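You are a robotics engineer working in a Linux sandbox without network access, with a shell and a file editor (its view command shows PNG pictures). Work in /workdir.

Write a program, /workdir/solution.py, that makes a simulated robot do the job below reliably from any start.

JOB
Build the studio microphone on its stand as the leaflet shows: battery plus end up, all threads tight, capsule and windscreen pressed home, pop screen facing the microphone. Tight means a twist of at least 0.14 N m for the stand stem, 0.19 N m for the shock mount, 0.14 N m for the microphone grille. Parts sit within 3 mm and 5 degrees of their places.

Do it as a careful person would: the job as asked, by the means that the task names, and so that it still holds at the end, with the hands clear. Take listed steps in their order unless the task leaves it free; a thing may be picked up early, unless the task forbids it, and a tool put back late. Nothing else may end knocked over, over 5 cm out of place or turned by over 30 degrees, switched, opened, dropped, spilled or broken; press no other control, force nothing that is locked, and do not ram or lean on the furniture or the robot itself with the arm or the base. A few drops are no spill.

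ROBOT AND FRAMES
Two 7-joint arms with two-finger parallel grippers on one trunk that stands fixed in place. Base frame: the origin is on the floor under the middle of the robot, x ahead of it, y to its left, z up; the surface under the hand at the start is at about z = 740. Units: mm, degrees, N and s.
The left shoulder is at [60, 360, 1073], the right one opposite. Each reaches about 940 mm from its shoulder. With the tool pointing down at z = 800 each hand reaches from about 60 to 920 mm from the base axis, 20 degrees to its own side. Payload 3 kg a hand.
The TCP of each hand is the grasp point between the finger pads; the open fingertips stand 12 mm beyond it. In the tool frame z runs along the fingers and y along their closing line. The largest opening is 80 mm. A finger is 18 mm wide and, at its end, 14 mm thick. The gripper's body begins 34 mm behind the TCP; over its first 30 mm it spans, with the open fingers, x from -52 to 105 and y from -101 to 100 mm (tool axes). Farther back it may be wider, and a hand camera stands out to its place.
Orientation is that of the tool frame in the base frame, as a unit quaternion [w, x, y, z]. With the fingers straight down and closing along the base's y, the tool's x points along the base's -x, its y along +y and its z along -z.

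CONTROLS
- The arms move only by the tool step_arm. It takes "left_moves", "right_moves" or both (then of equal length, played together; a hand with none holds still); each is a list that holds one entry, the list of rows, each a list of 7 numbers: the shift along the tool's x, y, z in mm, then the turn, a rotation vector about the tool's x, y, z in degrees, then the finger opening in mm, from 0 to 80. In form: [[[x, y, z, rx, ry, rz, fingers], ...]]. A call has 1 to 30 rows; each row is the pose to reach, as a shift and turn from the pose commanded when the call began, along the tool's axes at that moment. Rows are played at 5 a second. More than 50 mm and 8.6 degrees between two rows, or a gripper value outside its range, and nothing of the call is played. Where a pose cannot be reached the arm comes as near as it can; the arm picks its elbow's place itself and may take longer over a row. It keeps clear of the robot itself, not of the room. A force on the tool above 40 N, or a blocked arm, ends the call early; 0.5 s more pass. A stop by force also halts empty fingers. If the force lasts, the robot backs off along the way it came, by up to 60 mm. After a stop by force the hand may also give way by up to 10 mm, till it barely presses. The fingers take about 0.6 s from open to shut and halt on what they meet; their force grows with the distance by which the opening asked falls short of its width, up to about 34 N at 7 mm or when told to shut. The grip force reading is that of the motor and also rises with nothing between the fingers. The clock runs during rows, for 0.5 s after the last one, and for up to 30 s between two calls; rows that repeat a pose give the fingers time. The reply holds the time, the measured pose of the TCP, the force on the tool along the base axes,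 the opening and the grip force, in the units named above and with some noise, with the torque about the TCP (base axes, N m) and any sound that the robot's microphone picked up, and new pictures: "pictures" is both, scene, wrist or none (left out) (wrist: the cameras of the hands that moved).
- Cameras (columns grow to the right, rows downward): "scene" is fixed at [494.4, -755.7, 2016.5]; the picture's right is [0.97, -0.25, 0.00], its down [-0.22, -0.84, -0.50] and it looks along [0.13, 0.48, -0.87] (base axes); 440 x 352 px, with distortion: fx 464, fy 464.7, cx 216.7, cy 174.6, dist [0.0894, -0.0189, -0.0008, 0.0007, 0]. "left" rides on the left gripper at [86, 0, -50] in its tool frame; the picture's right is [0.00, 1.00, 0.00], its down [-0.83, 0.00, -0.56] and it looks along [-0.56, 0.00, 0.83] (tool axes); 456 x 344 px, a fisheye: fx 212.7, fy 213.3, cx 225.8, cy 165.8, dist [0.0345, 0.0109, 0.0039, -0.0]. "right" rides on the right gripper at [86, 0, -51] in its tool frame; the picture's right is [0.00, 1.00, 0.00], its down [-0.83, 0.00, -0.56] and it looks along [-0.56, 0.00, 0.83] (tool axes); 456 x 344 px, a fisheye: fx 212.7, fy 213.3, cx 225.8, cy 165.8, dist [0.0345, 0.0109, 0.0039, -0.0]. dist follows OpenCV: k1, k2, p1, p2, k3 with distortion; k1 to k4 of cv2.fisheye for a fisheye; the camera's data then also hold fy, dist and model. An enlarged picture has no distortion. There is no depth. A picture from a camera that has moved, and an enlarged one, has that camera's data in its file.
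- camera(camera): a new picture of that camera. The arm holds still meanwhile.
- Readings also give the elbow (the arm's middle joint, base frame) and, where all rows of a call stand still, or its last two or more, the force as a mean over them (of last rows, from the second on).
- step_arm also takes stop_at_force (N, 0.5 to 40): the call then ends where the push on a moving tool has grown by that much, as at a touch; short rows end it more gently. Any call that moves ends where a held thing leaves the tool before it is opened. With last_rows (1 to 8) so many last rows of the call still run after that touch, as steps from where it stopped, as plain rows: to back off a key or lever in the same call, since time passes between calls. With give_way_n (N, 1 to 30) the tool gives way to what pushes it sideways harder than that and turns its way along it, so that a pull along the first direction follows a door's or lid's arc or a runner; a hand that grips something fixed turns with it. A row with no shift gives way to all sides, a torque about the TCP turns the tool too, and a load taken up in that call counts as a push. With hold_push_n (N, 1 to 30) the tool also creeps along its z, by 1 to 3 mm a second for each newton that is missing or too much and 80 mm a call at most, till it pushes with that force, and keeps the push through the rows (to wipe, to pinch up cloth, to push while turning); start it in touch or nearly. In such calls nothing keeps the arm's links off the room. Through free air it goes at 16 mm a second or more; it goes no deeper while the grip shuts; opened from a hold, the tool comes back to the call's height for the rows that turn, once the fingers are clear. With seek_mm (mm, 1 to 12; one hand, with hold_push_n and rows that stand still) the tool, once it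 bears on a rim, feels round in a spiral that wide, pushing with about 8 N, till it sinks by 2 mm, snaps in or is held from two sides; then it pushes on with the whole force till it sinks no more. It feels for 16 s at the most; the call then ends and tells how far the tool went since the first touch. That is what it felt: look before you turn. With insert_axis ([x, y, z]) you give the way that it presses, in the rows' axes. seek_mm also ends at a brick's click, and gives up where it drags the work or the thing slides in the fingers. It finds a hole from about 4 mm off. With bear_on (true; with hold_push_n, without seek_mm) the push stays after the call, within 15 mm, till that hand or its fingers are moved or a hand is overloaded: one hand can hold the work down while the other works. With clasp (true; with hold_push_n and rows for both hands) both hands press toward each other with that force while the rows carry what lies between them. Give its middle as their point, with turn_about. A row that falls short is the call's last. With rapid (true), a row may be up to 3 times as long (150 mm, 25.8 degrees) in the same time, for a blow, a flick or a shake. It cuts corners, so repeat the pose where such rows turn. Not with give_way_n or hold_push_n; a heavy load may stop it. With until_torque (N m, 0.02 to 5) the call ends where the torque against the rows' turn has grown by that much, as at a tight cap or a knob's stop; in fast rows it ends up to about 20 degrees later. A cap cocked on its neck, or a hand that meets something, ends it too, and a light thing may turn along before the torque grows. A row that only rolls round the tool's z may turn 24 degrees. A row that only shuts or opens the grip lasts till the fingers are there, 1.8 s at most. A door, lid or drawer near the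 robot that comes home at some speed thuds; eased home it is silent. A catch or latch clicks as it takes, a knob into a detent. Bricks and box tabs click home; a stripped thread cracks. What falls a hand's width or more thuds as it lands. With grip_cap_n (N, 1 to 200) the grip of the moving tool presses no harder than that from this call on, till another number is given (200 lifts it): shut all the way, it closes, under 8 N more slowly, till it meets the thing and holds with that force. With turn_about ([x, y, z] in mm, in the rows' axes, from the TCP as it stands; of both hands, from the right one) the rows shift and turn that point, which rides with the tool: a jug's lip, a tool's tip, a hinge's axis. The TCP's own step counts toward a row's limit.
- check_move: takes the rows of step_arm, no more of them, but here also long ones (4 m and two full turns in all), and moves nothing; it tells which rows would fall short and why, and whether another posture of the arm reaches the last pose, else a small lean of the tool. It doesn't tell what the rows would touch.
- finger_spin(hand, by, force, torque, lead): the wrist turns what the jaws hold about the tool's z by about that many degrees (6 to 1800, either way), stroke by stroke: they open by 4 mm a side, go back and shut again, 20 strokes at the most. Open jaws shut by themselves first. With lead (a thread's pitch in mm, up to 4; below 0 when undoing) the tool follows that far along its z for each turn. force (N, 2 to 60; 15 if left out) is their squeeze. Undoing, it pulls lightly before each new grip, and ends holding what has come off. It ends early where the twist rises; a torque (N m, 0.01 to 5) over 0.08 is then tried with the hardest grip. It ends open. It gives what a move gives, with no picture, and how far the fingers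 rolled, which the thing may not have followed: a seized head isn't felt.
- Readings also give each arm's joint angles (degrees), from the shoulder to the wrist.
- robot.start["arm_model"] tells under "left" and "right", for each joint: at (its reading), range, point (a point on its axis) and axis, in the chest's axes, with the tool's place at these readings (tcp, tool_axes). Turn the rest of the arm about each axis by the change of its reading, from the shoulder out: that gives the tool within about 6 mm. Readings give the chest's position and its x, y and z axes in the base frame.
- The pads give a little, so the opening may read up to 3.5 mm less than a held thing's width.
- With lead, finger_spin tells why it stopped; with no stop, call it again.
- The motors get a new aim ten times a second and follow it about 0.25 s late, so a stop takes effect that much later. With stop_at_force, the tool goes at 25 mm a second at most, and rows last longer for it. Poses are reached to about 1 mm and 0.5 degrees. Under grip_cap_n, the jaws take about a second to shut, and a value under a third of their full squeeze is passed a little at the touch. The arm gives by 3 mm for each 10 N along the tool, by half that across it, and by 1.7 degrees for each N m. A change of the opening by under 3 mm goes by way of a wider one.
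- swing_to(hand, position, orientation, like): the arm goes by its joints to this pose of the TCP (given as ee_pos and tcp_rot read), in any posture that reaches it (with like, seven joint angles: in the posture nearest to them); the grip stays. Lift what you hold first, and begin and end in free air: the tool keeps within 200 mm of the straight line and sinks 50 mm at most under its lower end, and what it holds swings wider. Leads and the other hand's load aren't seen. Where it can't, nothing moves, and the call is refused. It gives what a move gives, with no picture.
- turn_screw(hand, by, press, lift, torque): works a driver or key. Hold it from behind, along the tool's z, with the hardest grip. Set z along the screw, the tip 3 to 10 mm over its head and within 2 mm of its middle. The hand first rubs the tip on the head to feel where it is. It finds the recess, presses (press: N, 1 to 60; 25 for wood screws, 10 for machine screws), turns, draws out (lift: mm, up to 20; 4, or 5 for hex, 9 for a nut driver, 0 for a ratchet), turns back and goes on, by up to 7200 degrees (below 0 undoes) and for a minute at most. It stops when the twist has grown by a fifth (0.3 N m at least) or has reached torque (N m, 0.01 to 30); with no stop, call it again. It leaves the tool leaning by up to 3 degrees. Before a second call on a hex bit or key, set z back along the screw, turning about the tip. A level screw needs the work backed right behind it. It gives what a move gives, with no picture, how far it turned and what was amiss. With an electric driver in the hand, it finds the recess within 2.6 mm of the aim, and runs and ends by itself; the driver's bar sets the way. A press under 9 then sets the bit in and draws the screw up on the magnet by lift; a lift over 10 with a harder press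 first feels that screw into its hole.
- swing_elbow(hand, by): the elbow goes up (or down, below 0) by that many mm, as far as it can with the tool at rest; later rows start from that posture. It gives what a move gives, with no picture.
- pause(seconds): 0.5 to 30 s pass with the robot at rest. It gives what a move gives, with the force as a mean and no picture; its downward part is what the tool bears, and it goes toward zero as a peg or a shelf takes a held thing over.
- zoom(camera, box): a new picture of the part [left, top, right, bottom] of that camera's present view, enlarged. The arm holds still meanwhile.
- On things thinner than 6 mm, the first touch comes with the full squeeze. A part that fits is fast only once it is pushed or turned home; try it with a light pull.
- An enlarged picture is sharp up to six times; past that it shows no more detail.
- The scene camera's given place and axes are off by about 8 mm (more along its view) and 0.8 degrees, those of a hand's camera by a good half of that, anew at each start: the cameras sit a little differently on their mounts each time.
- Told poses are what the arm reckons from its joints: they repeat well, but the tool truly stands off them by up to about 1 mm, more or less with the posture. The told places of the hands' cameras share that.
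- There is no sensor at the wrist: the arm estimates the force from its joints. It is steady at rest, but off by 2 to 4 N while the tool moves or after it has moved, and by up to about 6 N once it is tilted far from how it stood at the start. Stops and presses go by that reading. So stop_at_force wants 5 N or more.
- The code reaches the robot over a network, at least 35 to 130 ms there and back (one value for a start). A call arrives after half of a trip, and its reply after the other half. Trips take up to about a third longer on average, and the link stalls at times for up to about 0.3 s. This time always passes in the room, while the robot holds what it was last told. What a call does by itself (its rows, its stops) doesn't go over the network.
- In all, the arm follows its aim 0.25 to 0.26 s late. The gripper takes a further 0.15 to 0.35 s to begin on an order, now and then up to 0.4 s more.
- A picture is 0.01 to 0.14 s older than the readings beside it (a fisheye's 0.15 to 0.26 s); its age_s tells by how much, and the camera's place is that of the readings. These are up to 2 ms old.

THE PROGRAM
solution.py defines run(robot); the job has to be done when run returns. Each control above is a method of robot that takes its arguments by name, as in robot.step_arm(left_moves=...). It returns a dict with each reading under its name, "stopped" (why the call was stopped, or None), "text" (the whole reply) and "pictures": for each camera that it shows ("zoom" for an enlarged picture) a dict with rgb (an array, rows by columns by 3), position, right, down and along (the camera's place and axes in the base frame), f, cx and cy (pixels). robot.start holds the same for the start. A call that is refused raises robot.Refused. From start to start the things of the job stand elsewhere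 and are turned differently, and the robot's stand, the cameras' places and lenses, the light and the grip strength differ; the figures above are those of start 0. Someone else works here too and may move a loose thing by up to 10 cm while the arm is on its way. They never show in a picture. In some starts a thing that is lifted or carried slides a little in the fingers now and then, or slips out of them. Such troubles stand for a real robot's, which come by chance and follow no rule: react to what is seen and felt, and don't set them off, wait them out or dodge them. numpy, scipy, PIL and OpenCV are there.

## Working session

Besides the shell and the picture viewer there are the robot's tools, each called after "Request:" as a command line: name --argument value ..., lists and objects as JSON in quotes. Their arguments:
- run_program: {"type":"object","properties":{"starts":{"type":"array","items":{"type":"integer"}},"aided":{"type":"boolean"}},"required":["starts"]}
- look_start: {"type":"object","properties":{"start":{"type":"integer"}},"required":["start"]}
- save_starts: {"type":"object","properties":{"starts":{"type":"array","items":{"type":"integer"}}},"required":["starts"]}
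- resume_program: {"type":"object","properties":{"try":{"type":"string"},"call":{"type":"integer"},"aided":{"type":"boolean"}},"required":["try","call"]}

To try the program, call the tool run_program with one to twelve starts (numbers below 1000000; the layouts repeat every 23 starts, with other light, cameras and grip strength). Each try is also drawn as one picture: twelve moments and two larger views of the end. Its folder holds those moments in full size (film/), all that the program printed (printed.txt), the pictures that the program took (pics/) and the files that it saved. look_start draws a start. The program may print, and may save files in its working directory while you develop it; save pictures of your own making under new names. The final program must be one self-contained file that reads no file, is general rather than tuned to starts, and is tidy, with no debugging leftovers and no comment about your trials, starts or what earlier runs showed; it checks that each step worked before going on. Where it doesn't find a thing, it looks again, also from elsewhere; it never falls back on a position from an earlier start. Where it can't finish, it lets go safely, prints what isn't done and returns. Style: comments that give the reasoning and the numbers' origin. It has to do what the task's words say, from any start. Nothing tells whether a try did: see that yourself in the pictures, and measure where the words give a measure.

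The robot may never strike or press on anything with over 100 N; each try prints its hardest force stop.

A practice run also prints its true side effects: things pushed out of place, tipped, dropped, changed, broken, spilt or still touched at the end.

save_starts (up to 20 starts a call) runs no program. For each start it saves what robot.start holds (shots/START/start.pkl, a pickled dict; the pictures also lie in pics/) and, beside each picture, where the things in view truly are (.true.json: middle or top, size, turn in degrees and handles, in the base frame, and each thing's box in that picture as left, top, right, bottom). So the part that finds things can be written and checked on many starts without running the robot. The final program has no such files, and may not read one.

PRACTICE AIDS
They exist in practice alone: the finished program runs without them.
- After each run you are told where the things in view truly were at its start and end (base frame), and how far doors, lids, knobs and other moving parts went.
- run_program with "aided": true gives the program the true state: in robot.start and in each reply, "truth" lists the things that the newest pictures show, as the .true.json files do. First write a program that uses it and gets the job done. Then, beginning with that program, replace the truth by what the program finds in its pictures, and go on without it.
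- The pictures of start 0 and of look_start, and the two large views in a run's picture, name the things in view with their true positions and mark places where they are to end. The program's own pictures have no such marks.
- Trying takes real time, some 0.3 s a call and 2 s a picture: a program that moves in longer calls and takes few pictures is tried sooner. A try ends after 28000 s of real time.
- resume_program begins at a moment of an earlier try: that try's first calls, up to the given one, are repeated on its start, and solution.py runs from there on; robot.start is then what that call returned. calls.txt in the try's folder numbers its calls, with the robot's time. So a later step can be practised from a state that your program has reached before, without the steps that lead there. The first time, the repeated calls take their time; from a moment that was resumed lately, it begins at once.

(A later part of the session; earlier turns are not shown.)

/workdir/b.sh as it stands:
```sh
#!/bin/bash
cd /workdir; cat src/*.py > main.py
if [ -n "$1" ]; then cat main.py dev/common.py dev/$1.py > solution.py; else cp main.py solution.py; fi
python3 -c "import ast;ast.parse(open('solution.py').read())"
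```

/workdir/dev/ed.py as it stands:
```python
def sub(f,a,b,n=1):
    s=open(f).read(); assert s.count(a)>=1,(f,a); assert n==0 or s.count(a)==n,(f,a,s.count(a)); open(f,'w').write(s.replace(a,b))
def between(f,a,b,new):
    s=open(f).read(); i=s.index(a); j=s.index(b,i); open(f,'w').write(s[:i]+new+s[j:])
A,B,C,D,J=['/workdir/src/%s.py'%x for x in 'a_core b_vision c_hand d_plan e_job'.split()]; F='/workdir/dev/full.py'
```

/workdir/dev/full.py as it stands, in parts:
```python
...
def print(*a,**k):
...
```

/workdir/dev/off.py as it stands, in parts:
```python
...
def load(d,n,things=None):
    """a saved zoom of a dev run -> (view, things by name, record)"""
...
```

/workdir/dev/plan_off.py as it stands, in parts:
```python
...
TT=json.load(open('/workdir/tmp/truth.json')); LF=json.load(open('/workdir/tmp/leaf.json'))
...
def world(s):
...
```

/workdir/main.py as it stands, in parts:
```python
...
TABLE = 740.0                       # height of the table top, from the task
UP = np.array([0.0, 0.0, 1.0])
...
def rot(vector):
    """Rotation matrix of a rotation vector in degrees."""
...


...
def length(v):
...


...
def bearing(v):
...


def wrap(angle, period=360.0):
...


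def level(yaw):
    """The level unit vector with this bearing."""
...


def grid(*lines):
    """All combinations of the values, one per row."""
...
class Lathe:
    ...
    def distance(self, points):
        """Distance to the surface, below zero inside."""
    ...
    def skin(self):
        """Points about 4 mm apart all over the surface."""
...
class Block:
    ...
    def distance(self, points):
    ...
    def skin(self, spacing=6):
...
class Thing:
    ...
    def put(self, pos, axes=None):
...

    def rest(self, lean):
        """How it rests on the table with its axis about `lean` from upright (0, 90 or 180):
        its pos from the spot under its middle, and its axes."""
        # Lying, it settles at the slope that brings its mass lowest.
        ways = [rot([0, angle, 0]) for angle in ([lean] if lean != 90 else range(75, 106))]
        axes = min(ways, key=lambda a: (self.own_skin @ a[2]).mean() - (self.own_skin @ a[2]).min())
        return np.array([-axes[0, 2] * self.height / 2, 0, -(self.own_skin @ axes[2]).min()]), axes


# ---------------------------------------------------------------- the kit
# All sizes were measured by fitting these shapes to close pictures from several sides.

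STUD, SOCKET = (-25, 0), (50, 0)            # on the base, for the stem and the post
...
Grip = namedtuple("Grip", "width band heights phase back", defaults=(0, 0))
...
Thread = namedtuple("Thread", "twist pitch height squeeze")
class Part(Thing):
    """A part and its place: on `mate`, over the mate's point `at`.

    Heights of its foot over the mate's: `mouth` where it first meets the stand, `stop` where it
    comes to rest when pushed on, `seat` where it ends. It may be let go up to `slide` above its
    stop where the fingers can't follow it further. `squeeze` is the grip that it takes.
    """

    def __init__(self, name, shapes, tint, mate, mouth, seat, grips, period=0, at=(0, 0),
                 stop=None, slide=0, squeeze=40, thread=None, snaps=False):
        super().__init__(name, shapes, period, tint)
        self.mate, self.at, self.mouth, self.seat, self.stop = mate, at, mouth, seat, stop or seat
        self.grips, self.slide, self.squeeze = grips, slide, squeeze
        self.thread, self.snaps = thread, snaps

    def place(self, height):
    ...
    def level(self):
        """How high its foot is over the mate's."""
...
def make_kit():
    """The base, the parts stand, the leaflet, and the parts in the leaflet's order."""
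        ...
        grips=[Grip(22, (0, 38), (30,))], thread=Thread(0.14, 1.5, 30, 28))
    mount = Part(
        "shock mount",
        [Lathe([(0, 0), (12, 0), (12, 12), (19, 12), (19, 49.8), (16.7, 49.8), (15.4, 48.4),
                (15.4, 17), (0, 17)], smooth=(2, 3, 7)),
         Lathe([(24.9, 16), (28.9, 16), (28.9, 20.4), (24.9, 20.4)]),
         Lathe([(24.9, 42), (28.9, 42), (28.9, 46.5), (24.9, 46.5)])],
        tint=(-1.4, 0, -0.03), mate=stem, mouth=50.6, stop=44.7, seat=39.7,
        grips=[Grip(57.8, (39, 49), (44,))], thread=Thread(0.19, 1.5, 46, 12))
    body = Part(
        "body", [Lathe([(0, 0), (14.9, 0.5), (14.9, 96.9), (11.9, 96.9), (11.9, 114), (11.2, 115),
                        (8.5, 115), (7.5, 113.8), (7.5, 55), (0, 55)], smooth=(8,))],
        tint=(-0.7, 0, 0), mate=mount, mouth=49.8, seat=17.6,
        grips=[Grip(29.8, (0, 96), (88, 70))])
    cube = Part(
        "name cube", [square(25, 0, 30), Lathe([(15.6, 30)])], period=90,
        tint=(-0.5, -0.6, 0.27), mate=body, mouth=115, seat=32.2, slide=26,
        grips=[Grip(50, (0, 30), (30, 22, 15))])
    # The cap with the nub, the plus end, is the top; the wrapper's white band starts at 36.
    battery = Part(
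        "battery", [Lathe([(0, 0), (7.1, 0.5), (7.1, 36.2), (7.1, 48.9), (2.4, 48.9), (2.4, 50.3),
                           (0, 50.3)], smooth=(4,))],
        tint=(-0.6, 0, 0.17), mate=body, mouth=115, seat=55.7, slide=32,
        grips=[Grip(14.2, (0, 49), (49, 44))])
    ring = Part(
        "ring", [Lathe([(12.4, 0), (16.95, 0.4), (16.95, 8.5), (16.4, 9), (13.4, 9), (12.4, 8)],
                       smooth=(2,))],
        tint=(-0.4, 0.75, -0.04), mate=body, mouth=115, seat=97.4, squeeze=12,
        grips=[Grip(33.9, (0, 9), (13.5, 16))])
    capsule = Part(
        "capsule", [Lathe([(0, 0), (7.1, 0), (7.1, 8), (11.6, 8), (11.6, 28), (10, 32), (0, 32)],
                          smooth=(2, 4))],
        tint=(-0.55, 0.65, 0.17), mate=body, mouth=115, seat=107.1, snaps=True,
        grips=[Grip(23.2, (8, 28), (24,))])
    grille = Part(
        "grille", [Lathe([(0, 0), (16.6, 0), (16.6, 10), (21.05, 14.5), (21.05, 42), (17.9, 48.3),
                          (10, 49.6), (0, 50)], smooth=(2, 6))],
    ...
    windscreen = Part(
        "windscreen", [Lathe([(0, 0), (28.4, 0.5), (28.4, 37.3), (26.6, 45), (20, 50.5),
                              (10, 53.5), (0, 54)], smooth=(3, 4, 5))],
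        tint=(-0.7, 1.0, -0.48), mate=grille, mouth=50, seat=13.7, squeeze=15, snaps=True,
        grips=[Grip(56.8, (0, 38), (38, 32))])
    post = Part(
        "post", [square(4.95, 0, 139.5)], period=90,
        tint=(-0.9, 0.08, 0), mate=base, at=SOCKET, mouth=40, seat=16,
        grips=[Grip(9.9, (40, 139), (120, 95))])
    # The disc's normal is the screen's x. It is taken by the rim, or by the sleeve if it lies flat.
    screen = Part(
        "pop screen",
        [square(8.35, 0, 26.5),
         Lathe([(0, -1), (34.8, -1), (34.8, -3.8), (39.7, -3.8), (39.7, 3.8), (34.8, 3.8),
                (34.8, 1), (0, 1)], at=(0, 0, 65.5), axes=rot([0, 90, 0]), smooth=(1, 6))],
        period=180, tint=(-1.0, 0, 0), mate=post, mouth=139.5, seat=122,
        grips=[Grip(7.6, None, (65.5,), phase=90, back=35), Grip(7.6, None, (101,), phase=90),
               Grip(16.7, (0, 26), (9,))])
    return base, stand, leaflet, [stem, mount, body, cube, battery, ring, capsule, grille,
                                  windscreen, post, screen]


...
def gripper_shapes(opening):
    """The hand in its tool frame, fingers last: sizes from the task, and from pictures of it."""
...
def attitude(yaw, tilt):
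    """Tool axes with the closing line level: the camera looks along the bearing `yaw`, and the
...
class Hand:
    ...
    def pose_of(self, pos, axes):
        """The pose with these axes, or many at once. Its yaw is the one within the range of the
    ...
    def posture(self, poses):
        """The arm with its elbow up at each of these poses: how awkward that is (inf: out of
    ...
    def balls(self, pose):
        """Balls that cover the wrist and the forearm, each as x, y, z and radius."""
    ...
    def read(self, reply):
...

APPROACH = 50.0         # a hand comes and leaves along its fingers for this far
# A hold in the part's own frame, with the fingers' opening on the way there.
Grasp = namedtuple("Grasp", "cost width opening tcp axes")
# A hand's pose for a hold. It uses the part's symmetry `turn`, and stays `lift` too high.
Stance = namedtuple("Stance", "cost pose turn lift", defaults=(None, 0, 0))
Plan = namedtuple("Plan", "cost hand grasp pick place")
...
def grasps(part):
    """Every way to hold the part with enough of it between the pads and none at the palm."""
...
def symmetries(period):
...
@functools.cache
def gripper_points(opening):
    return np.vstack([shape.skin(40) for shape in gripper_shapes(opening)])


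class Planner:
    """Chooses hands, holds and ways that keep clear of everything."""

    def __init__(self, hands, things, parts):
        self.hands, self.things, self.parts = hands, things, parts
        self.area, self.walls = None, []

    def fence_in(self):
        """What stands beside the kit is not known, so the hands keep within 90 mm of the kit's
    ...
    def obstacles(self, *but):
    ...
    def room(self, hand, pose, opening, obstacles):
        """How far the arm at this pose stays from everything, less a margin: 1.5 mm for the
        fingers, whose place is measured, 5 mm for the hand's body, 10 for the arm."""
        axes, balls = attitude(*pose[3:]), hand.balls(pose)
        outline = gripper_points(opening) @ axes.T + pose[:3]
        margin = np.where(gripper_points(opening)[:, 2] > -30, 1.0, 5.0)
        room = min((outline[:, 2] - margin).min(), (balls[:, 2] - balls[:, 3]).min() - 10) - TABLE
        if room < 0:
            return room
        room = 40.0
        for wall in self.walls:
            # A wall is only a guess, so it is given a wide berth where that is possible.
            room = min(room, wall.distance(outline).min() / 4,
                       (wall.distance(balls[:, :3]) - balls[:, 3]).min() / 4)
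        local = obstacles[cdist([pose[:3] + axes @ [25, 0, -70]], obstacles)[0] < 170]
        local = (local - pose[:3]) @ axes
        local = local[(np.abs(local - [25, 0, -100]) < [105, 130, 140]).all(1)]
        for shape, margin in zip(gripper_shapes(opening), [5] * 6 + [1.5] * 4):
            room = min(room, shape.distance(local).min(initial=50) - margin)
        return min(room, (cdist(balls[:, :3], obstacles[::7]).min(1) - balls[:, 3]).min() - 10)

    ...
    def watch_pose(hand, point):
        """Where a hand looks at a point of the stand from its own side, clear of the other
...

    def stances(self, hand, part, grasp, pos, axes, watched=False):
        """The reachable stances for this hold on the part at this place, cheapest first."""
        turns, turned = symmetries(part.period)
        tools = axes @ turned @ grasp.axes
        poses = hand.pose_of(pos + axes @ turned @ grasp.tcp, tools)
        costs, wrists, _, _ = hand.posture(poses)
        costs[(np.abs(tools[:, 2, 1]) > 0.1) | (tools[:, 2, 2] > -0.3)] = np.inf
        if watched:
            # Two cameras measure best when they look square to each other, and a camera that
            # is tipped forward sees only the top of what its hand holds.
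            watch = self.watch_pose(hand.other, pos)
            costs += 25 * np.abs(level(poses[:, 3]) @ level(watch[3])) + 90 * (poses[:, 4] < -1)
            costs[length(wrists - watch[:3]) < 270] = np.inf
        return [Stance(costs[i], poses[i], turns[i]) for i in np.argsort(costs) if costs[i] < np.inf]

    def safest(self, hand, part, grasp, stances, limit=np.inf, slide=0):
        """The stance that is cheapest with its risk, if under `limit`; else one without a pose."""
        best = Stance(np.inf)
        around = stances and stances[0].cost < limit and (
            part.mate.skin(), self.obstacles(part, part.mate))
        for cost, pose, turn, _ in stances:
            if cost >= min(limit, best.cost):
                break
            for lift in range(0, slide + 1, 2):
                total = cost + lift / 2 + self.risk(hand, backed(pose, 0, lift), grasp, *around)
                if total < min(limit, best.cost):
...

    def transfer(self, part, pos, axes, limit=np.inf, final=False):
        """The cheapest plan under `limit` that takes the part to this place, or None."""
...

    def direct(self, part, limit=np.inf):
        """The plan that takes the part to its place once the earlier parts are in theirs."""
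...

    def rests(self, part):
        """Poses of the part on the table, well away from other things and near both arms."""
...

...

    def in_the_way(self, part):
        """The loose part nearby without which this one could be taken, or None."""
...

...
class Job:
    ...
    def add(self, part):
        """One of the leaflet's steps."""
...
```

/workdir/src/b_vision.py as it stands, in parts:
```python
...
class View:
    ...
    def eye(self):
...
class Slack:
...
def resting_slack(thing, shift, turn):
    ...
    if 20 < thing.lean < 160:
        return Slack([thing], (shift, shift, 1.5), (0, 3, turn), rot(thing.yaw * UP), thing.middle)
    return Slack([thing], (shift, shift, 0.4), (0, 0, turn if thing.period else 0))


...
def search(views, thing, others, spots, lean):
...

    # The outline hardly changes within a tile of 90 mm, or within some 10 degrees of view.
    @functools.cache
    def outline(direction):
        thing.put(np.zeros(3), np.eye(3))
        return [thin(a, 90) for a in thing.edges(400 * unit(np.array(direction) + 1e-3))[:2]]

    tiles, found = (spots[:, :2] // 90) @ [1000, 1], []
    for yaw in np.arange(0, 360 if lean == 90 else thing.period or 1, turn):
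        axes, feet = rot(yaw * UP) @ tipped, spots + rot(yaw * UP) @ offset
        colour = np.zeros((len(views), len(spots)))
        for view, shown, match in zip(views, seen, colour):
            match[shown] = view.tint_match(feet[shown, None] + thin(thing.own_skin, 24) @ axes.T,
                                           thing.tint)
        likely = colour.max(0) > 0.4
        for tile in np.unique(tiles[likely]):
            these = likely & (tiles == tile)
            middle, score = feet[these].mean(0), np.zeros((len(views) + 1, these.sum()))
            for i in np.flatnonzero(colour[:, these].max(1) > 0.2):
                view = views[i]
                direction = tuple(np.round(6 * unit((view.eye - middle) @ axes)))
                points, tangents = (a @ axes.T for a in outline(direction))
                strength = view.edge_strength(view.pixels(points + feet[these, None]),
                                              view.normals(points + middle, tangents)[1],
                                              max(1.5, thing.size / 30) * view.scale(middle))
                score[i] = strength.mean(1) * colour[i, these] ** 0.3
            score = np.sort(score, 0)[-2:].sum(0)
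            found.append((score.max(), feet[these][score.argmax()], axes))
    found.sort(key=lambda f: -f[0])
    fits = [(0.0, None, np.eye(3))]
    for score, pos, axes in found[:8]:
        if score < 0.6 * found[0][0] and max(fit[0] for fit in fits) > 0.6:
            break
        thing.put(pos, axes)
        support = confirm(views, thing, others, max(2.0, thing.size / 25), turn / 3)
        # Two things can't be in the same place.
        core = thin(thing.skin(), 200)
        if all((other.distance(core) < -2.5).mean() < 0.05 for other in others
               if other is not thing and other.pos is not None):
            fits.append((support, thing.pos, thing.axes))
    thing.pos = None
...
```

```bash
cd /workdir && grep -n "^33[5-9] \|^34[0-9] " runs/036_start9/log.txt | cut -c1-260; echo; sed -n '/>> CK add post/,/>> CK add pop/p' runs/036_start9/log.txt | cut -c1-230 | grep -v "zoom\|check_unmoved\|look_at\|# find_on" | tail -22
```

```text
569:335 step_ r 667.9 [728.8, -11.9, 898.5] F [-0.4, -2.8, -0.1] T -0.07 w 50.2 [19, 50, -6, 91, 113, 77, -143]
570:336 step_ r 671.3 [740.2, 47.6, 897.4] F [1.0, -3.5, -1.0] T 0.1 w 50.2 [22, 54, -3, 83, 115, 71, -141]
571:337 step_ r 673.0 [739.4, 48.6, 897.3] F [-2.1, -2.2, -1.0] T 0.05 w 29.4 [22, 54, -3, 83, 115, 72, -141]
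572:338 step_ l 674.3 [400.5, 540.0, 1080.0] F [-1.7, 3.0, -0.3] T -0.08 w 54.0 [-10, -30, -16, 146, -9, 64, -20]
573:339 step_ l 679.6 [736.9, 48.5, 1010.9] F [-0.9, 1.9, 0.1] T 0.11 w 54.0 [19, 40, 8, 68, -5, 72, 2]
574:340 step_ l 680.6 [737.5, 50.2, 1008.8] F [0.1, 2.7, -0.3] T 0.02 w 54.0 [19, 40, 8, 69, -5, 71, 2]
577:341 zoom l
586:342 step_ l 683.8 [740.1, 49.2, 999.6] F [0.0, 3.5, 0.8] T 0.07 w 54.0 [20, 41, 8, 68, -6, 71, 3]
587:343 step_ l 685.8 [740.5, 49.4, 970.1] F [1.5, 1.5, -0.1] T 0.08 w 54.0 [19, 43, 8, 70, -6, 68, 3]
588:344 step_ l 687.2 [740.2, 49.6, 969.9] F [0.0, 1.9, -1.6] T 0.17 w 54.0 [30, 43, -8, 70, 6, 67, 93]
589:345 step_ l 689.2 [739.7, 49.3, 970.1] F [-0.1, 1.3, -2.6] T 0.17 w 41.2 [30, 43, -8, 70, 6, 67, 93] stopped in row 1 (left hand): the held thing left the tool; the commanded pose is now the measured one
590:346 step_ l 691.4 [739.5, 48.9, 969.8] F [-2.2, 2.1, -1.0] T 0.13 w 40.9 [9, 45, 23, 70, -17, 68, -88]
591:347 step_ l 692.9 [739.5, 49.3, 969.8] F [-1.8, 2.4, -1.2] T 0.08 w 54.0 [9, 44, 23, 70, -17, 68, -88]
592:348 step_ l 695.2 [739.7, 49.6, 969.3] F [2.3, 3.0, -0.1] T -0.05 w 54.0 [30, 42, -8, 71, 6, 67, 93]
593:349 step_ l 697.7 [739.8, 49.8, 969.2] F [-1.3, 1.9, -1.7] T 0.0 w 41.5 [30, 42, -8, 71, 6, 67, 93]

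459 step_ r 874.6 [739.6, -25.4, 954.3] F [0.5, -2.0, -2.6] T -0.1 w 9.6 [4, 44, 27, 78, -2, 54, -67]
461 step_ r 876.0 [741.0, -24.9, 919.9] F [0.7, -1.1, -2.6] T -0.01 w 9.6 [4, 47, 26, 79, -3, 51, -68]
462 step_ l 880.0 [557.7, 194.2, 1007.6] F [-1.0, 1.3, 0.3] T 0.24 w 71.2 [15, -3, 2, 136, 10, 39, -40]
   # align fit_047 [0.64 0.88] ('post', array([ 0.29, -0.11,  0.67, -0.05,  0.26, -0.  ])) ('base', array([-0.02, -0.42, -0.18, -0.  , -0.  ,  0.04])) shift [1.15 1.13 0.46]
   # off [-0.02 -0.46 23.69] lean 0.4 skew -0.0 held_at [-1.47 -0.21 -2.87] true [741.0, -27.0] z801.0 yaw 1.0 tilt 0
465 step_ r 883.1 [741.1, -25.3, 899.9] F [2.0, -0.9, -0.2] T 0.08 w 9.6 [4, 48, 26, 79, -3, 49, -68]
   # align fit_048 [0.68 0.84] ('post', array([-0.45,  0.12,  0.  ,  0.  ,  0.08,  0.  ])) ('base', array([-0.12, -0.64,  0.27,  0.  , -0.  ,  0.02])) shift [1.74 1.41 0.8 ]
   # off [-0.87  1.17 -1.69] lean 0.2 skew 0.0 held_at [0.26 0.11 5.2 ] true [741.0, -27.0] z781.0 yaw 1.0 tilt 0
468 step_ r 885.6 [741.4, -26.6, 903.3] F [0.9, -1.2, -2.5] T -0.05 w 9.6 [4, 48, 26, 79, -3, 50, -68]
469 step_ r 888.0 [742.4, -26.6, 898.8] F [1.2, -1.5, -0.7] T 0.01 w 9.6 [4, 48, 26, 79, -3, 49, -68] stopped in row 9 (right hand): the force on the tool changed by as much as was asked; the commanded pose now lies on the row's l
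470 step_ r 889.1 [741.2, -27.1, 905.2] F [0.7, -0.8, -3.2] T 0.05 w 9.6 [4, 48, 26, 80, -2, 49, -68]
   # align fit_049 [0.65 0.87] ('post', array([-0.74,  0.13,  0.83, -0.16,  0.29, -0.  ])) ('base', array([-0.03, -0.08, -0.13, -0.  , -0.  , -0.01])) shift [1.22 1.18 0.52]
   # off [ 0.76 -1.84  8.32] lean 0.7 skew 0.0 held_at [ 0.29 -0.21 -4.91] true [742.0, -29.0] z786.0 yaw 1.0 tilt 0
473 step_ r 891.9 [740.9, -25.9, 898.8] F [0.7, -1.0, -1.1] T 0.0 w 9.6 [4, 48, 26, 80, -2, 49, -69]
474 step_ r 896.0 [741.2, -25.4, 875.0] F [-1.2, -0.6, -0.1] T -0.08 w 9.6 [4, 51, 26, 79, -3, 47, -69] stopped in row 17 (right hand): the force on the tool changed by as much as was asked; the commanded pose now lies on the row'
475 step_ r 897.2 [741.2, -25.4, 875.0] F [0.1, -0.8, -1.6] T -0.1 w 23.6 [4, 51, 26, 79, -3, 47, -69]
476 step_ r 898.8 [742.4, -41.5, 921.5] F [1.2, -0.3, -3.2] T -0.05 w 23.6 [2, 46, 27, 81, -2, 50, -70]
>> find_on_mate  post cpu 185 00:21:02
   # on mate fit_050 ('level 15.11 (seat 16.0 stop 16.0)', array([ 0.17,  0.87, -0.  ]), 'skew -0.5') true [740.0, -25.0] z756.0 yaw 1.0 tilt 0 base [740.5   26.09 740.36] true [739.0, 25.0] z740.0 yaw -89.0 tilt 0
!! in place: post
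479 pause l 902.7 [557.7, 194.5, 1007.8] F [0.7, 3.0, -0.5] T -0.03 w 71.2 [15, -3, 2, 136, 10, 39, -40]
>> CK add pop screen 479
```

```bash
cd /workdir && cat dev/off.py | head -30; cat > /tmp/t.py <<'E'
exec(open('/workdir/dev/plan_off.py').read().split("if __name__")[0])
base,stand,leaf,parts=make_kit()
A=np.arange(-1,182)
for p in parts:
    up=np.array([rot([0,a,0])[2] for a in A]); z=p.own_skin@up.T; h=z.mean(0)-z.min(0)
    print(p.name,'com %.0f'%p.own_skin[:,2].mean(),[(A[i],round(h[i],1)) for i in range(1,len(A)-1) if h[i]<h[i-1] and h[i]<=h[i+1]],len(grasps(p)))
B={}
for s in range(40):
    st=pickle.load(open('/workdir/shots/%d/start.pkl'%s,'rb')); t=TT[str(s)].get('microphone stand base')
    if t:
        stud=np.array(t['centre'][:2])+[0,25]; D=min(length(stud-(np.add(st['chest position'],st['arm_model'][k]['point'][0]))[:2]) for k in('left','right'))
        B.setdefault(s%23,[]).append((t['centre'][:2],round(D)))
    if s<12: print(st['chest position'],end=' ')
print(); print({k:v[0] for k,v in sorted(B.items())})
E
python3 /tmp/t.py
```

```text
"""offline helpers"""
import pickle,glob,json,time,sys
exec(open('/workdir/main.py').read())
np.set_printoptions(precision=2,suppress=True,linewidth=200)
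TRUE={'stand stem':'stem','shock mount':'shock mount','microphone body':'body','name cube':'name cube','green battery':'battery','orange channel ring':'ring','microphone capsule':'capsule','microphone grille':'grille','red windscreen':'windscreen','square post':'post','pop screen':'pop screen','microphone stand base':'base','microphone parts stand':'parts stand'}
class FH:
    def __init__(s,side,mount): s.side,s.mount=side,mount
def load_views(d):
    H={k:FH(k,d.get('mount',{}).get(k,np.zeros(6))) for k in ('left','right')}; vs=[]
    for side,pic,gs in d['views']:
        v=View(pic,H[side],[])
        for p,a in gs:
            g=Thing('gripper',gripper_shapes(80)); g.put(p,a); v.grippers.append(g)
        vs.append(v)
    return vs,H
def crop(v,things,others,P,r,size=400):
    c=v.pixels(P); h=r*v.scale(P); k=size/(2*h); M=np.array([[k,0,size/2-k*c[0]],[0,k,size/2-k*c[1]]])
    im=cv2.warpAffine(np.ascontiguousarray((255*(v.rgb[...,::-1]/255.)**.7).astype(np.uint8)),M,(size,size),flags=cv2.INTER_CUBIC)
    for t,col in zip(things,[(0,255,0),(0,0,255),(255,128,0),(0,255,255),(255,0,255)]*4):
        p=v.visible_edges([t],others)[0]
        for u in v.pixels(p): cv2.circle(im,tuple(int(x) for x in np.round((M@[*u,1])*8)),7,col,-1,cv2.LINE_AA,3)
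    return np.ascontiguousarray(im[::-1,::-1])
class OH: pass
def load(d,n,things=None):
    """a saved zoom of a dev run -> (view, things by name, record)"""
    q=pickle.load(open('%s/v/%04d.pkl'%(d,n),'rb')); base,stand,leaf,parts=things or make_kit(); O=[base,stand,leaf,*parts]
    for t,(p,a) in zip(O,q['T']): t.pos,t.axes=p,a
    H=q['H'][q['side']=='right']; h=OH(); h.mount,h.table_tint,h.side=H['mount'],H['table_tint'],q['side']; gs=[]
    for x in q['H']: g=Thing('gripper',gripper_shapes(round(x['width']))); g.put(x['pos'],x['axes']); gs.append(g)
    return View(dict(q['pic'],rgb=cv2.imdecode(q['png'],1)),h,gs),{t.name:t for t in O},q
stem com 24 [(np.int64(0), np.float64(24.4)), (np.int64(90), np.float64(11.0)), (np.int64(180), np.float64(26.2))] 156
shock mount com 29 [(np.int64(0), np.float64(28.6)), (np.int64(43), np.float64(29.1)), (np.int64(90), np.float64(28.9)), (np.int64(180), np.float64(21.2))] 128
body com 62 [(np.int64(2), np.float64(62.4)), (np.int64(90), np.float64(14.9)), (np.int64(180), np.float64(52.5))] 214
name cube com 16 [(np.int64(0), np.float64(15.9)), (np.int64(90), np.float64(25.0)), (np.int64(180), np.float64(14.1))] 416
battery com 27 [(np.int64(4), np.float64(26.7)), (np.int64(90), np.float64(7.1)), (np.int64(163), np.float64(23.2)), (np.int64(180), np.float64(23.5))] 272
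ring com 5 [(np.int64(0), np.float64(4.8)), (np.int64(90), np.float64(17.0)), (np.int64(180), np.float64(4.2))] 80
capsule com 17 [(np.int64(0), np.float64(17.0)), (np.int64(90), np.float64(11.6)), (np.int64(180), np.float64(15.0))] 152
grille com 25 [(np.int64(0), np.float64(25.3)), (np.int64(90), np.float64(21.0)), (np.int64(178), np.float64(24.6))] 284
windscreen com 24 [(np.int64(1), np.float64(24.3)), (np.int64(90), np.float64(28.4)), (np.int64(141), np.float64(32.9)), (np.int64(178), np.float64(29.6))] 240
post com 70 [(np.int64(0), np.float64(69.8)), (np.int64(90), np.float64(5.0)), (np.int64(180), np.float64(69.8))] 224
pop screen com 62 [(np.int64(0), np.float64(61.6)), (np.int64(93), np.float64(6.5)), (np.int64(180), np.float64(43.6))] 148
[0.1, 0.0, 1073.3] [-0.0, -0.0, 1073.3] [-0.0, -0.0, 1072.9] [0.1, 0.1, 1072.9] [0.1, 0.3, 1073.0] [0.3, -0.1, 1072.8] [0.2, 0.1, 1072.9] [0.1, -0.1, 1073.0] [0.1, -0.0, 1073.0] [0.1, 0.1, 1073.0] [0.1, 0.1, 1073.0] [0.0, -0.1, 1072.9] 
{0: ([740.0, -125.0], 728), 1: ([740.0, 25.0], 747), 2: ([740.0, 25.0], 747), 3: ([790.0, 75.0], 775), 4: ([740.0, 75.0], 728), 5: ([740.0, -25.0], 769), 6: ([740.0, -25.0], 769), 7: ([740.0, 75.0], 728), 8: ([740.0, -25.0], 769), 9: ([740.0, 25.0], 747), 10: ([740.0, 75.0], 728), 11: ([790.0, 25.0], 793), 12: ([790.0, 25.0], 793), 13: ([790.0, 25.0], 793), 14: ([790.0, 25.0], 793), 15: ([740.0, 175.0], 698), 16: ([740.0, 25.0], 747), 17: ([740.0, 25.0], 747), 18: ([740.0, -25.0], 769), 19: ([740.0, 25.0], 747), 20: ([740.0, 75.0], 728), 21: ([740.0, 75.0], 728), 22: ([740.0, -25.0], 769)}
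```

```bash
cd /workdir
cat > /tmp/e.py <<'E'
exec(open('/workdir/dev/ed.py').read())
between(A,'    def rest(self, lean):','\n\n# ---------------------------------------------------------------- the kit','''    def rest(self, lean):
        """How it touches the table with its axis this far from upright: its pos from the spot
        under its middle, and its axes."""
        axes = rot([0, lean, 0])
        return np.array([-axes[0, 2] * self.height / 2, 0, -(self.own_skin @ axes[2]).min()]), axes
''')
sub(A,'''stop where the fingers can't follow it further. `squeeze` is the grip that it takes.
    """
''','''stop where the fingers can't follow it further. `squeeze` is the grip that it takes, and
    `leans` are the angles from upright at which it can rest on the table and look different.
    """
''')
sub(A,'''stop=None, slide=0, squeeze=40, thread=None, snaps=False):''','''stop=None, slide=0, squeeze=40, thread=None, snaps=False, leans=(0, 90, 180)):''')
sub(A,'''        self.thread, self.snaps = thread, snaps
''','''        self.thread, self.snaps, self.leans = thread, snaps, leans
        self.fallen = False             # whether it may have come to rest any way up
''')
sub(A,'''        grips=[Grip(57.8, (39, 49), (44,))], thread=Thread(0.19, 1.5, 46, 12))''','''        grips=[Grip(57.8, (39, 49), (44,)), Grip(57.8, (13, 23), ())],
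        thread=Thread(0.19, 1.5, 46, 12), leans=(0, 43, 90, 180))''')
sub(A,'''grips=[Grip(50, (0, 30), (30, 22, 15))])''','''grips=[Grip(50, (0, 30), (30, 22, 15))], leans=(0, 90))''')
sub(A,'''grips=[Grip(33.9, (0, 9), (13.5, 16))])''','''grips=[Grip(33.9, (0, 9), (13.5, 16))], leans=(0, 90))''')
sub(A,'''grips=[Grip(9.9, (40, 139), (120, 95))])''','''grips=[Grip(9.9, (0, 139), (120, 95))], leans=(90,))''')
sub(A,'''               Grip(16.7, (0, 26), (9,))])''','''               Grip(16.7, (0, 26), (9,))], leans=(0, 93))''')

between(D,'@functools.cache\ndef grasps(part):','@functools.cache\ndef symmetries','''@functools.cache
def grasps(part, upright):
    """Every way to hold the part with enough of it between the pads and none at the palm.
    One that isn't upright may also be taken anywhere along its length, and from below."""
    found, tilts = [], (0, 10, 18, 26, 34, 42, 48, 56, 65, 90)
    tilts += () if upright else (78, 105, 115, 125, 135, 145, 160, 180)

    def consider(cost, width, tcp, axes):
        local, shapes = (part.own_skin - tcp) @ axes, gripper_shapes(round(width) + 2)
        room = np.array([shape.distance(local).min() for shape in shapes])
        if room[:6].min() > 3 and room[6:].min() > 0:
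            found.extend(Grasp(cost + extra, width, round(width) + gap, tcp, axes)
                         for gap, extra in ((14, 0), (8, 12)))

    for grip in part.grips:
        facing, heights = rot(grip.phase * UP), dict(zip(grip.heights, (0, 2, 4)))
        if grip.band and not upright:
            count = min(5, int(np.ptp(grip.band) / 10))
            heights = dict.fromkeys(np.linspace(grip.band[0] + 5, grip.band[1] - 5, count), 8) | heights
        for height, tilt, side, aside in itertools.product(heights, tilts, (1, -1), (0, 5, 9, 11.5)):
            axes = facing @ attitude(0, side * tilt)
            tcp = height * UP - grip.back * axes[:, 2] - side * aside * facing[:, 0]
            overlap = 0 if aside else 18
            if grip.band:
                # The pads are 18 mm square and reach 12 mm beyond the TCP.
                axis = (np.arange(*grip.band)[:, None] * UP - tcp) @ axes
                overlap = (np.abs(axis[:, ::2] - [0, 3]) < 9).all(1).sum()
            if overlap >= 6 and (tilt % 180 or side > 0) and (30 < tilt < 150 or aside <= 5):
                consider(aside + max(0, 14 - overlap) / 2 + heights[height], grip.width, tcp, axes)
    if not upright and not part.period and 25 < part.height < 60:
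        # A short round part that lies can also be taken by its ends, over the axis to find a rim.
        for side in (90, -90):
            consider(25, part.height, np.array([-max(7, 0.6 * part.radius), 0, part.height / 2]),
                     rot([side, 0, 0]) @ attitude(0, 90))
    return found


''')
sub(D,'''def gripper_points(opening):
    return np.vstack([shape.skin(40) for shape in gripper_shapes(opening)])
''','''def gripper_points(opening):
    return np.vstack([shape.skin(40) for shape in gripper_shapes(opening)])


def over_table(heights, tools, opening):
    """How far hands at these heights and with these axes stay over the table, less a margin."""
    points = gripper_points(opening)
    return heights - TABLE + (tools[..., 2, :] @ points.T - np.where(points[:, 2] > -30, 1, 5)).min(-1)
''')
sub(D,'''        margin = np.where(gripper_points(opening)[:, 2] > -30, 1.0, 5.0)
        room = min((outline[:, 2] - margin).min(), (balls[:, 2] - balls[:, 3]).min() - 10) - TABLE
''','''        room = min(over_table(pose[2], axes, opening), (balls[:, 2] - balls[:, 3]).min() - 10 - TABLE)
''')
sub(D,'''        self.area, self.walls = None, []
''','''        self.area, self.walls = None, []
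        self.shunned = []               # hands, and poses at which they ran into trouble
''')
between(D,'    def stances(self','    def safest(','''    def stances(self, hand, part, grasp, pos, axes, final=False):
        """The reachable stances for this hold on the part at this place, cheapest first."""
        turns, turned = symmetries(part.period)
        tools, tcps = axes @ turned @ grasp.axes, pos + axes @ turned @ grasp.tcp
        usable = ((np.abs(tools[:, 2, 1]) < 0.1) & (tools[:, 2, 2] < -0.3)
                  & (over_table(tcps[:, 2], tools, grasp.opening) > 0))
        if not usable.any():
            return []
        turns, poses = turns[usable], hand.pose_of(tcps[usable], tools[usable])
        # The hand also has to reach the pose from which it comes down.
        above = poses + [0, 0, part.mouth + HOVER - part.stop if final else 30, 0, 0]
        costs, wrists, _, _ = hand.posture(np.vstack([poses, above]))
        costs = costs.reshape(2, -1).max(0)
        if final:
            # Two cameras measure best when they look square to each other, and a camera that
            # is tipped forward sees only the top of what its hand holds.
            watch = self.watch_pose(hand.other, pos)
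            costs += 25 * np.abs(level(poses[:, 3]) @ level(watch[3])) + 90 * (poses[:, 4] < -1)
            costs[length(wrists[:len(poses)] - watch[:3]) < 270] = np.inf
        for troubled, pose in self.shunned:
            costs += 40 * (troubled is hand) * (np.abs(poses - pose) < [40, 40, 100, 25, 6]).all(1)
        return [Stance(costs[i], poses[i], turns[i]) for i in np.argsort(costs) if costs[i] < np.inf]

''')
sub(D,'''APPROACH = 50.0         # a hand comes and leaves along its fingers for this far
''','''APPROACH = 50.0         # a hand comes and leaves along its fingers for this far
HOVER = 20.0            # a part is first measured this far over its place
''')
between(D,'    def transfer(self','    def direct(','''    def transfer(self, part, pos, axes, limit=np.inf, final=False, picks=None):
        """The cheapest plan under `limit` that takes the part to this place, or None.
        `picks` keeps what is known of the holds on the part, for further calls."""
        options, best, picks = [], None, {} if picks is None else picks
        for (i, grasp), hand in itertools.product(enumerate(grasps(part, part.lean < 5)), self.hands):
            if (i, hand) not in picks:
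                picks[i, hand] = self.stances(hand, part, grasp, part.pos, part.axes)
            places = picks[i, hand] and self.stances(hand, part, grasp, pos, axes, final)
            if places:
                options.append((grasp.cost + picks[i, hand][0].cost + places[0].cost,
                                i, hand, grasp, places))
        for least, i, hand, grasp, places in sorted(options, key=lambda option: option[0]):
            if least >= limit:
                break
            pick = self.safest(hand, part, grasp, picks[i, hand], limit - grasp.cost - places[0].cost)
            if pick.pose is not None:
                place = self.safest(hand, part, grasp, places, limit - grasp.cost - pick.cost,
                                    part.slide if final else 0)
                if place.pose is not None:
                    limit = grasp.cost + pick.cost + place.cost
                    best = Plan(limit, hand, grasp, pick, place)
            elif limit == np.inf:
                picks[i, hand] = []
        return best

''')
between(D,'    def rests(self','    def in_the_way(','''    def rests(self, part, leans):
        """Poses of the part at these leans on the table, well away from other things and near
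        both arms: a list for each spot, the best spot first."""
        low, high = self.area
        spots = grid(np.arange(560, high[0], 15), np.arange(low[1], high[1], 15), [TABLE])
        free = cKDTree(self.obstacles(part)[:, :2]).query(spots[:, :2])[0]
        near = np.sort([length((spots - hand.shoulder)[:, :2]) for hand in self.hands], axis=0)
        merit = np.minimum(free, 100) - np.maximum(near[1] - 740, 0) / 4 - np.abs(near[0] - 620) / 8
        merit[free < part.size + 15] = -np.inf
        found = []
        while len(found) < 8 and merit.max() > -np.inf:
            spot = spots[merit.argmax()]
            merit[length(spots - spot) < 70] = -np.inf
            # A lying part is best picked up with its foot away from the arm.
            facings = [rot((bearing(spot - hand.shoulder) + 180) * UP) for hand in self.hands]
            found.append([(spot + facing @ offset, facing @ tipped)
                          for offset, tipped in map(part.rest, leans)
                          for facing in (facings if abs(tipped[2, 2]) < 0.99 else [np.eye(3)])])
        return found

    def detour(self, part, limit):
        """A plan that only moves the part to a spot from where it can be taken better, if both
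        moves together cost less than `limit`. Returns it with the part's pose there."""
        now, best, picks = (part.pos, part.axes), None, {}
        if limit < 60 or not self.transfer(part, *now, limit, picks=picks):
            return None
        for rests in self.rests(part, [lean for lean in part.leans if lean < 100 and lean != 43]):
            for rest in rests:
                first = self.transfer(part, *rest, limit - 30, picks=picks)
                if first:
                    part.put(*rest)
                    second = self.direct(part, limit - first.cost)
                    part.put(*now)
                    if second:
                        limit, best = first.cost + second.cost, (first, rest)
            if best and limit < 250:
                break
        if best or limit < np.inf or part.lean < 100:
            return best
        # Close to the table a hand can't turn a part by 90 degrees. One that is upside down is
        # let go at a slant, to fall on its side, or else first moved to where that can be done.
        for lean in (105, 120, part.lean):
            for rest in itertools.chain(*self.rests(part, [lean])):
                if first := self.transfer(part, *rest, picks=picks):
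                    return first, rest
        return None

''')
E
python3 /tmp/e.py && sed -i 's/^        return Slack(\[thing\], (shift, shift, 1.5)/&/' src/b_vision.py && ./b.sh && cat > dev/lie_off.py <<'E'
"""how often is there a plan for a fallen part"""
exec(open('/workdir/dev/plan_off.py').read().split("if __name__")[0])
rng=np.random.default_rng(int(sys.argv[1]))
for it in range(int(sys.argv[2])):
  s=int(rng.integers(23)); P,base,stand,parts=world(s)
  for part in parts:
    if part.pos is None: part.put(*part.place(part.seat)); continue
    a,b=part.pos,part.place(0)[0]; lean=93 if part.name=='pop screen' else 90
    if part.name in('shock mount','windscreen','capsule','grille') and rng.random()<.5: lean=180
    if part.name=='shock mount' and rng.random()<.3: lean=43
    off,tip=part.rest(lean); obs=P.obstacles(part)
    for k in range(200):
        spot=a+(b-a)*rng.random()*.6+rng.normal(0,50,3); spot[2]=TABLE; yaw=rng.uniform(0,360); part.put(spot+rot(yaw*UP)@off,rot(yaw*UP)@tip)
        if spot[0]>510 and spot[0]<900 and part.distance(obs[::3]).min()>1 and all(t.distance(part.skin()[::5]).min()>1 for t in (base,stand)): break
    if part.name=='ring': part.put(*part.place(part.seat)); continue
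    t0=time.time(); D=min(length((spot-h.shoulder)[:2]) for h in P.hands); h=min(P.hands,key=lambda h:length(spot-h.shoulder))
    msg='%s/%d s%d %-11s lean %d D%.0f rel %4.0f gap %3.0f'%(sys.argv[1],it,s,part.name,lean,D,wrap(yaw-bearing(spot-h.shoulder)),part.distance(obs[::3]).min())
    for k in range(4):
        p=P.direct(part); d=P.detour(part,p.cost-70 if p else np.inf)
        if d:
            part.put(*d[1]); msg+=' >%.0f(%s t%.0f/%.0f%s)'%(part.lean,d[0].hand.side[0],d[0].pick.pose[4],d[0].place.pose[4],' ends' if d[0].grasp.width==part.height else '')
            if 100<part.lean<150: m=part.middle; m[2]=TABLE; off,tip=part.rest(90); Y=rot(part.yaw*UP); part.put(m+Y@off,Y@tip)
        elif p: msg+=' DIRECT %s%.0f t%.0f/%.0f'%(p.hand.side[0],p.cost,p.pick.pose[4],p.place.pose[4]); break
        else:
            o=P.in_the_way(part); msg+=' BLOCKER '+o.name if o else ' FAIL'; break
    print(msg,'%.0fs'%(time.time()-t0),flush=True)
    part.put(*part.place(part.seat))
E
export OMP_NUM_THREADS=1 OPENBLAS_NUM_THREADS=1; (timeout 500 python3 dev/lie_off.py 1 4 > tmp/l1.txt 2>&1 &  timeout 500 python3 dev/lie_off.py 2 4 > tmp/l2.txt 2>&1; wait); cat tmp/l1.txt tmp/l2.txt
```

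```text
1/0 s10 stem        lean 90 D731 rel  -80 gap  15 >90(l t0/0) DIRECT l85 t-48/42 6s
1/0 s10 shock mount lean 90 D608 rel  177 gap  18 >90(l t-0/-0 ends) DIRECT r64 t-64/26 2s
1/0 s10 body        lean 90 D536 rel   81 gap  44 DIRECT r79 t-56/34 2s
1/0 s10 name cube   lean 90 D773 rel  -77 gap  65 DIRECT l132 t-25/65 12s
1/0 s10 battery     lean 90 D845 rel  145 gap  68 DIRECT r115 t-25/65 17s
1/0 s10 capsule     lean 90 D685 rel  -35 gap  15 BLOCKER windscreen 11s
1/0 s10 grille      lean 90 D607 rel   42 gap  62 DIRECT l78 t-42/48 3s
1/0 s10 windscreen  lean 90 D643 rel  109 gap  41 >90(l t0/0) DIRECT r58 t-56/34 8s
1/0 s10 post        lean 90 D743 rel  171 gap  20 DIRECT r132 t-25/65 9s
1/0 s10 pop screen  lean 93 D623 rel -163 gap  23 DIRECT r101 t-45/48 1s
1/1 s11 stem        lean 90 D618 rel  -46 gap  30 >90(r t0/0) DIRECT l87 t-48/42 7s
1/1 s11 shock mount lean 90 D698 rel   53 gap  34 DIRECT l87 t-25/65 1s
1/1 s11 body        lean 90 D868 rel  -15 gap  56 >90(r t-15/-15) DIRECT l74 t-48/42 7s
1/1 s11 name cube   lean 90 D830 rel   34 gap  39 >90(l t-15/-15) DIRECT r96 t-25/65 9s
1/1 s11 battery     lean 90 D645 rel  129 gap 117 DIRECT r93 t-48/42 22s
1/1 s11 capsule     lean 90 D716 rel  155 gap  19 DIRECT l94 t-48/42 2s
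1/1 s11 grille      lean 90 D908 rel  123 gap  23 FAIL 1s
1/1 s11 windscreen  lean 90 D689 rel  156 gap  10 DIRECT r98 t-34/56 1s
1/1 s11 post        lean 90 D775 rel    4 gap   2 >90(r t0/-0) DIRECT r99 t-48/42 2s
1/1 s11 pop screen  lean 93 D698 rel   42 gap   5 DIRECT r118 t-28/65 0s
1/2 s15 stem        lean 90 D667 rel  -92 gap   3 >90(l t0/0) DIRECT l86 t-48/42 5s
1/2 s15 shock mount lean 43 D760 rel  113 gap  58 DIRECT l49 t-25/18 1s
1/2 s15 body        lean 90 D606 rel -103 gap   2 DIRECT l78 t-48/42 2s
1/2 s15 name cube   lean 90 D534 rel  -96 gap  83 DIRECT l93 t-25/65 2s
1/2 s15 battery     lean 90 D657 rel  106 gap  30 >90(l t-0/-0) DIRECT r87 t-48/42 32s
1/2 s15 capsule     lean 180 D700 rel -126 gap  44 >120(r t-45/15) DIRECT r69 t-48/42 4s
1/2 s15 grille      lean 180 D697 rel  -17 gap 135 >105(l t-55/20) DIRECT r62 t-48/42 2s
1/2 s15 windscreen  lean 90 D526 rel  115 gap  94 DIRECT l62 t-56/34 1s
1/2 s15 post        lean 90 D825 rel   92 gap   6 FAIL 1s
1/2 s15 pop screen  lean 93 D854 rel  -17 gap  10 FAIL 1s
1/3 s14 stem        lean 90 D685 rel  -86 gap   5 >90(l t-5/-0 ends) DIRECT l82 t-48/42 6s
1/3 s14 shock mount lean 90 D821 rel   50 gap  15 >90(l t-15/-15) DIRECT r62 t-56/34 2s
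1/3 s14 body        lean 90 D862 rel   41 gap  37 BLOCKER post 6s
1/3 s14 name cube   lean 90 D846 rel   74 gap  15 FAIL 1s
1/3 s14 battery     lean 90 D725 rel   55 gap   2 >90(r t0/-0) DIRECT r93 t-48/42 32s
1/3 s14 capsule     lean 90 D664 rel   16 gap  63 DIRECT r86 t-25/65 1s
1/3 s14 grille      lean 90 D755 rel   97 gap 118 DIRECT l80 t-42/48 3s
1/3 s14 windscreen  lean 180 D653 rel  -75 gap  71 >90(r t-65/25) DIRECT r59 t-56/34 5s
1/3 s14 post        lean 90 D783 rel  138 gap  33 DIRECT r106 t-48/42 0s
1/3 s14 pop screen  lean 93 D809 rel  102 gap   3 FAIL 0s
2/0 s19 stem        lean 90 D583 rel -114 gap  23 >90(r t-0/-0) DIRECT l95 t-48/42 5s
2/0 s19 shock mount lean 43 D673 rel  170 gap   2 DIRECT l65 t-17/26 1s
2/0 s19 body        lean 90 D625 rel   -6 gap  43 DIRECT l85 t-25/65 1s
2/0 s19 name cube   lean 90 D712 rel -103 gap  88 DIRECT l94 t-25/65 1s
2/0 s19 battery     lean 90 D507 rel  -92 gap  70 DIRECT l96 t-48/42 16s
2/0 s19 capsule     lean 90 D654 rel  156 gap  29 DIRECT l90 t-48/42 1s
2/0 s19 grille      lean 90 D613 rel   26 gap  31 DIRECT l75 t-42/48 2s
2/0 s19 windscreen  lean 90 D578 rel   -1 gap 146 DIRECT l66 t-48/42 1s
2/0 s19 post        lean 90 D648 rel  -47 gap  10 >90(r t-0/-0) DIRECT r100 t-48/42 3s
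2/0 s19 pop screen  lean 93 D827 rel -156 gap  17 FAIL 0s
2/1 s6 stem        lean 90 D589 rel -150 gap  35 >90(l t-0/-0) DIRECT l86 t-48/42 7s
2/1 s6 shock mount lean 90 D613 rel    7 gap  21 DIRECT l99 t-25/65 1s
2/1 s6 body        lean 90 D640 rel  121 gap   6 DIRECT r91 t-25/65 3s
2/1 s6 name cube   lean 90 D666 rel  111 gap  14 DIRECT l92 t-56/34 2s
2/1 s6 battery     lean 90 D792 rel -119 gap  29 BLOCKER post 36s
2/1 s6 capsule     lean 180 D655 rel  -85 gap  47 >120(r t-45/15) DIRECT r81 t-48/42 7s
2/1 s6 grille      lean 180 D621 rel   91 gap  78 >105(r t-55/20) DIRECT r71 t-56/34 7s
2/1 s6 windscreen  lean 180 D716 rel  -80 gap  47 >90(l t35/-55) DIRECT l61 t-56/34 29s
2/1 s6 post        lean 90 D805 rel  -21 gap   9 >90(r t15/15) DIRECT r100 t-48/42 2s
2/1 s6 pop screen  lean 93 D837 rel  -37 gap  49 >93(r t-12/-12) DIRECT r98 t-45/48 4s
2/2 s5 stem        lean 90 D743 rel  -48 gap  26 >90(l t-5/-0 ends) DIRECT r89 t-48/42 4s
2/2 s5 shock mount lean 43 D675 rel  122 gap  66 DIRECT l38 t-33/10 1s
2/2 s5 body        lean 90 D708 rel  142 gap  26 DIRECT r97 t-48/42 3s
2/2 s5 name cube   lean 90 D675 rel   43 gap  79 DIRECT l123 t-25/65 1s
2/2 s5 battery     lean 90 D561 rel  151 gap  95 DIRECT l98 t-48/42 15s
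2/2 s5 capsule     lean 180 D569 rel  -26 gap 104 >120(r t-45/15) DIRECT r81 t-48/42 8s
2/2 s5 grille      lean 180 D652 rel  -83 gap  84 >105(r t-55/20) DIRECT r71 t-56/34 7s
2/2 s5 windscreen  lean 90 D720 rel   62 gap  77 DIRECT l79 t-25/65 1s
2/2 s5 post        lean 90 D717 rel -151 gap  31 >90(r t0/-0) DIRECT r100 t-48/42 2s
2/2 s5 pop screen  lean 93 D621 rel  134 gap  19 DIRECT r113 t-37/56 1s
2/3 s8 stem        lean 90 D639 rel   92 gap  22 >90(l t0/0) DIRECT r91 t-48/42 4s
2/3 s8 shock mount lean 180 D675 rel  153 gap  37 >90(l t-55/35) DIRECT r66 t-64/26 3s
2/3 s8 body        lean 90 D566 rel   56 gap  75 DIRECT r79 t-25/65 2s
2/3 s8 name cube   lean 90 D515 rel   18 gap 161 DIRECT l106 t-25/65 2s
2/3 s8 battery     lean 90 D574 rel   86 gap  59 DIRECT r99 t-48/42 13s
2/3 s8 capsule     lean 90 D831 rel  -79 gap  20 FAIL 1s
2/3 s8 grille      lean 180 D778 rel  178 gap  31 >105(l t-55/20) DIRECT r72 t-56/34 5s
2/3 s8 windscreen  lean 180 D660 rel   73 gap  15 >90(l t35/-55) DIRECT l60 t-56/34 45s
2/3 s8 post        lean 90 D698 rel  -14 gap  23 >90(r t0/-0) DIRECT r100 t-48/42 2s
2/3 s8 pop screen  lean 93 D690 rel  110 gap  11 FAIL 1s
```

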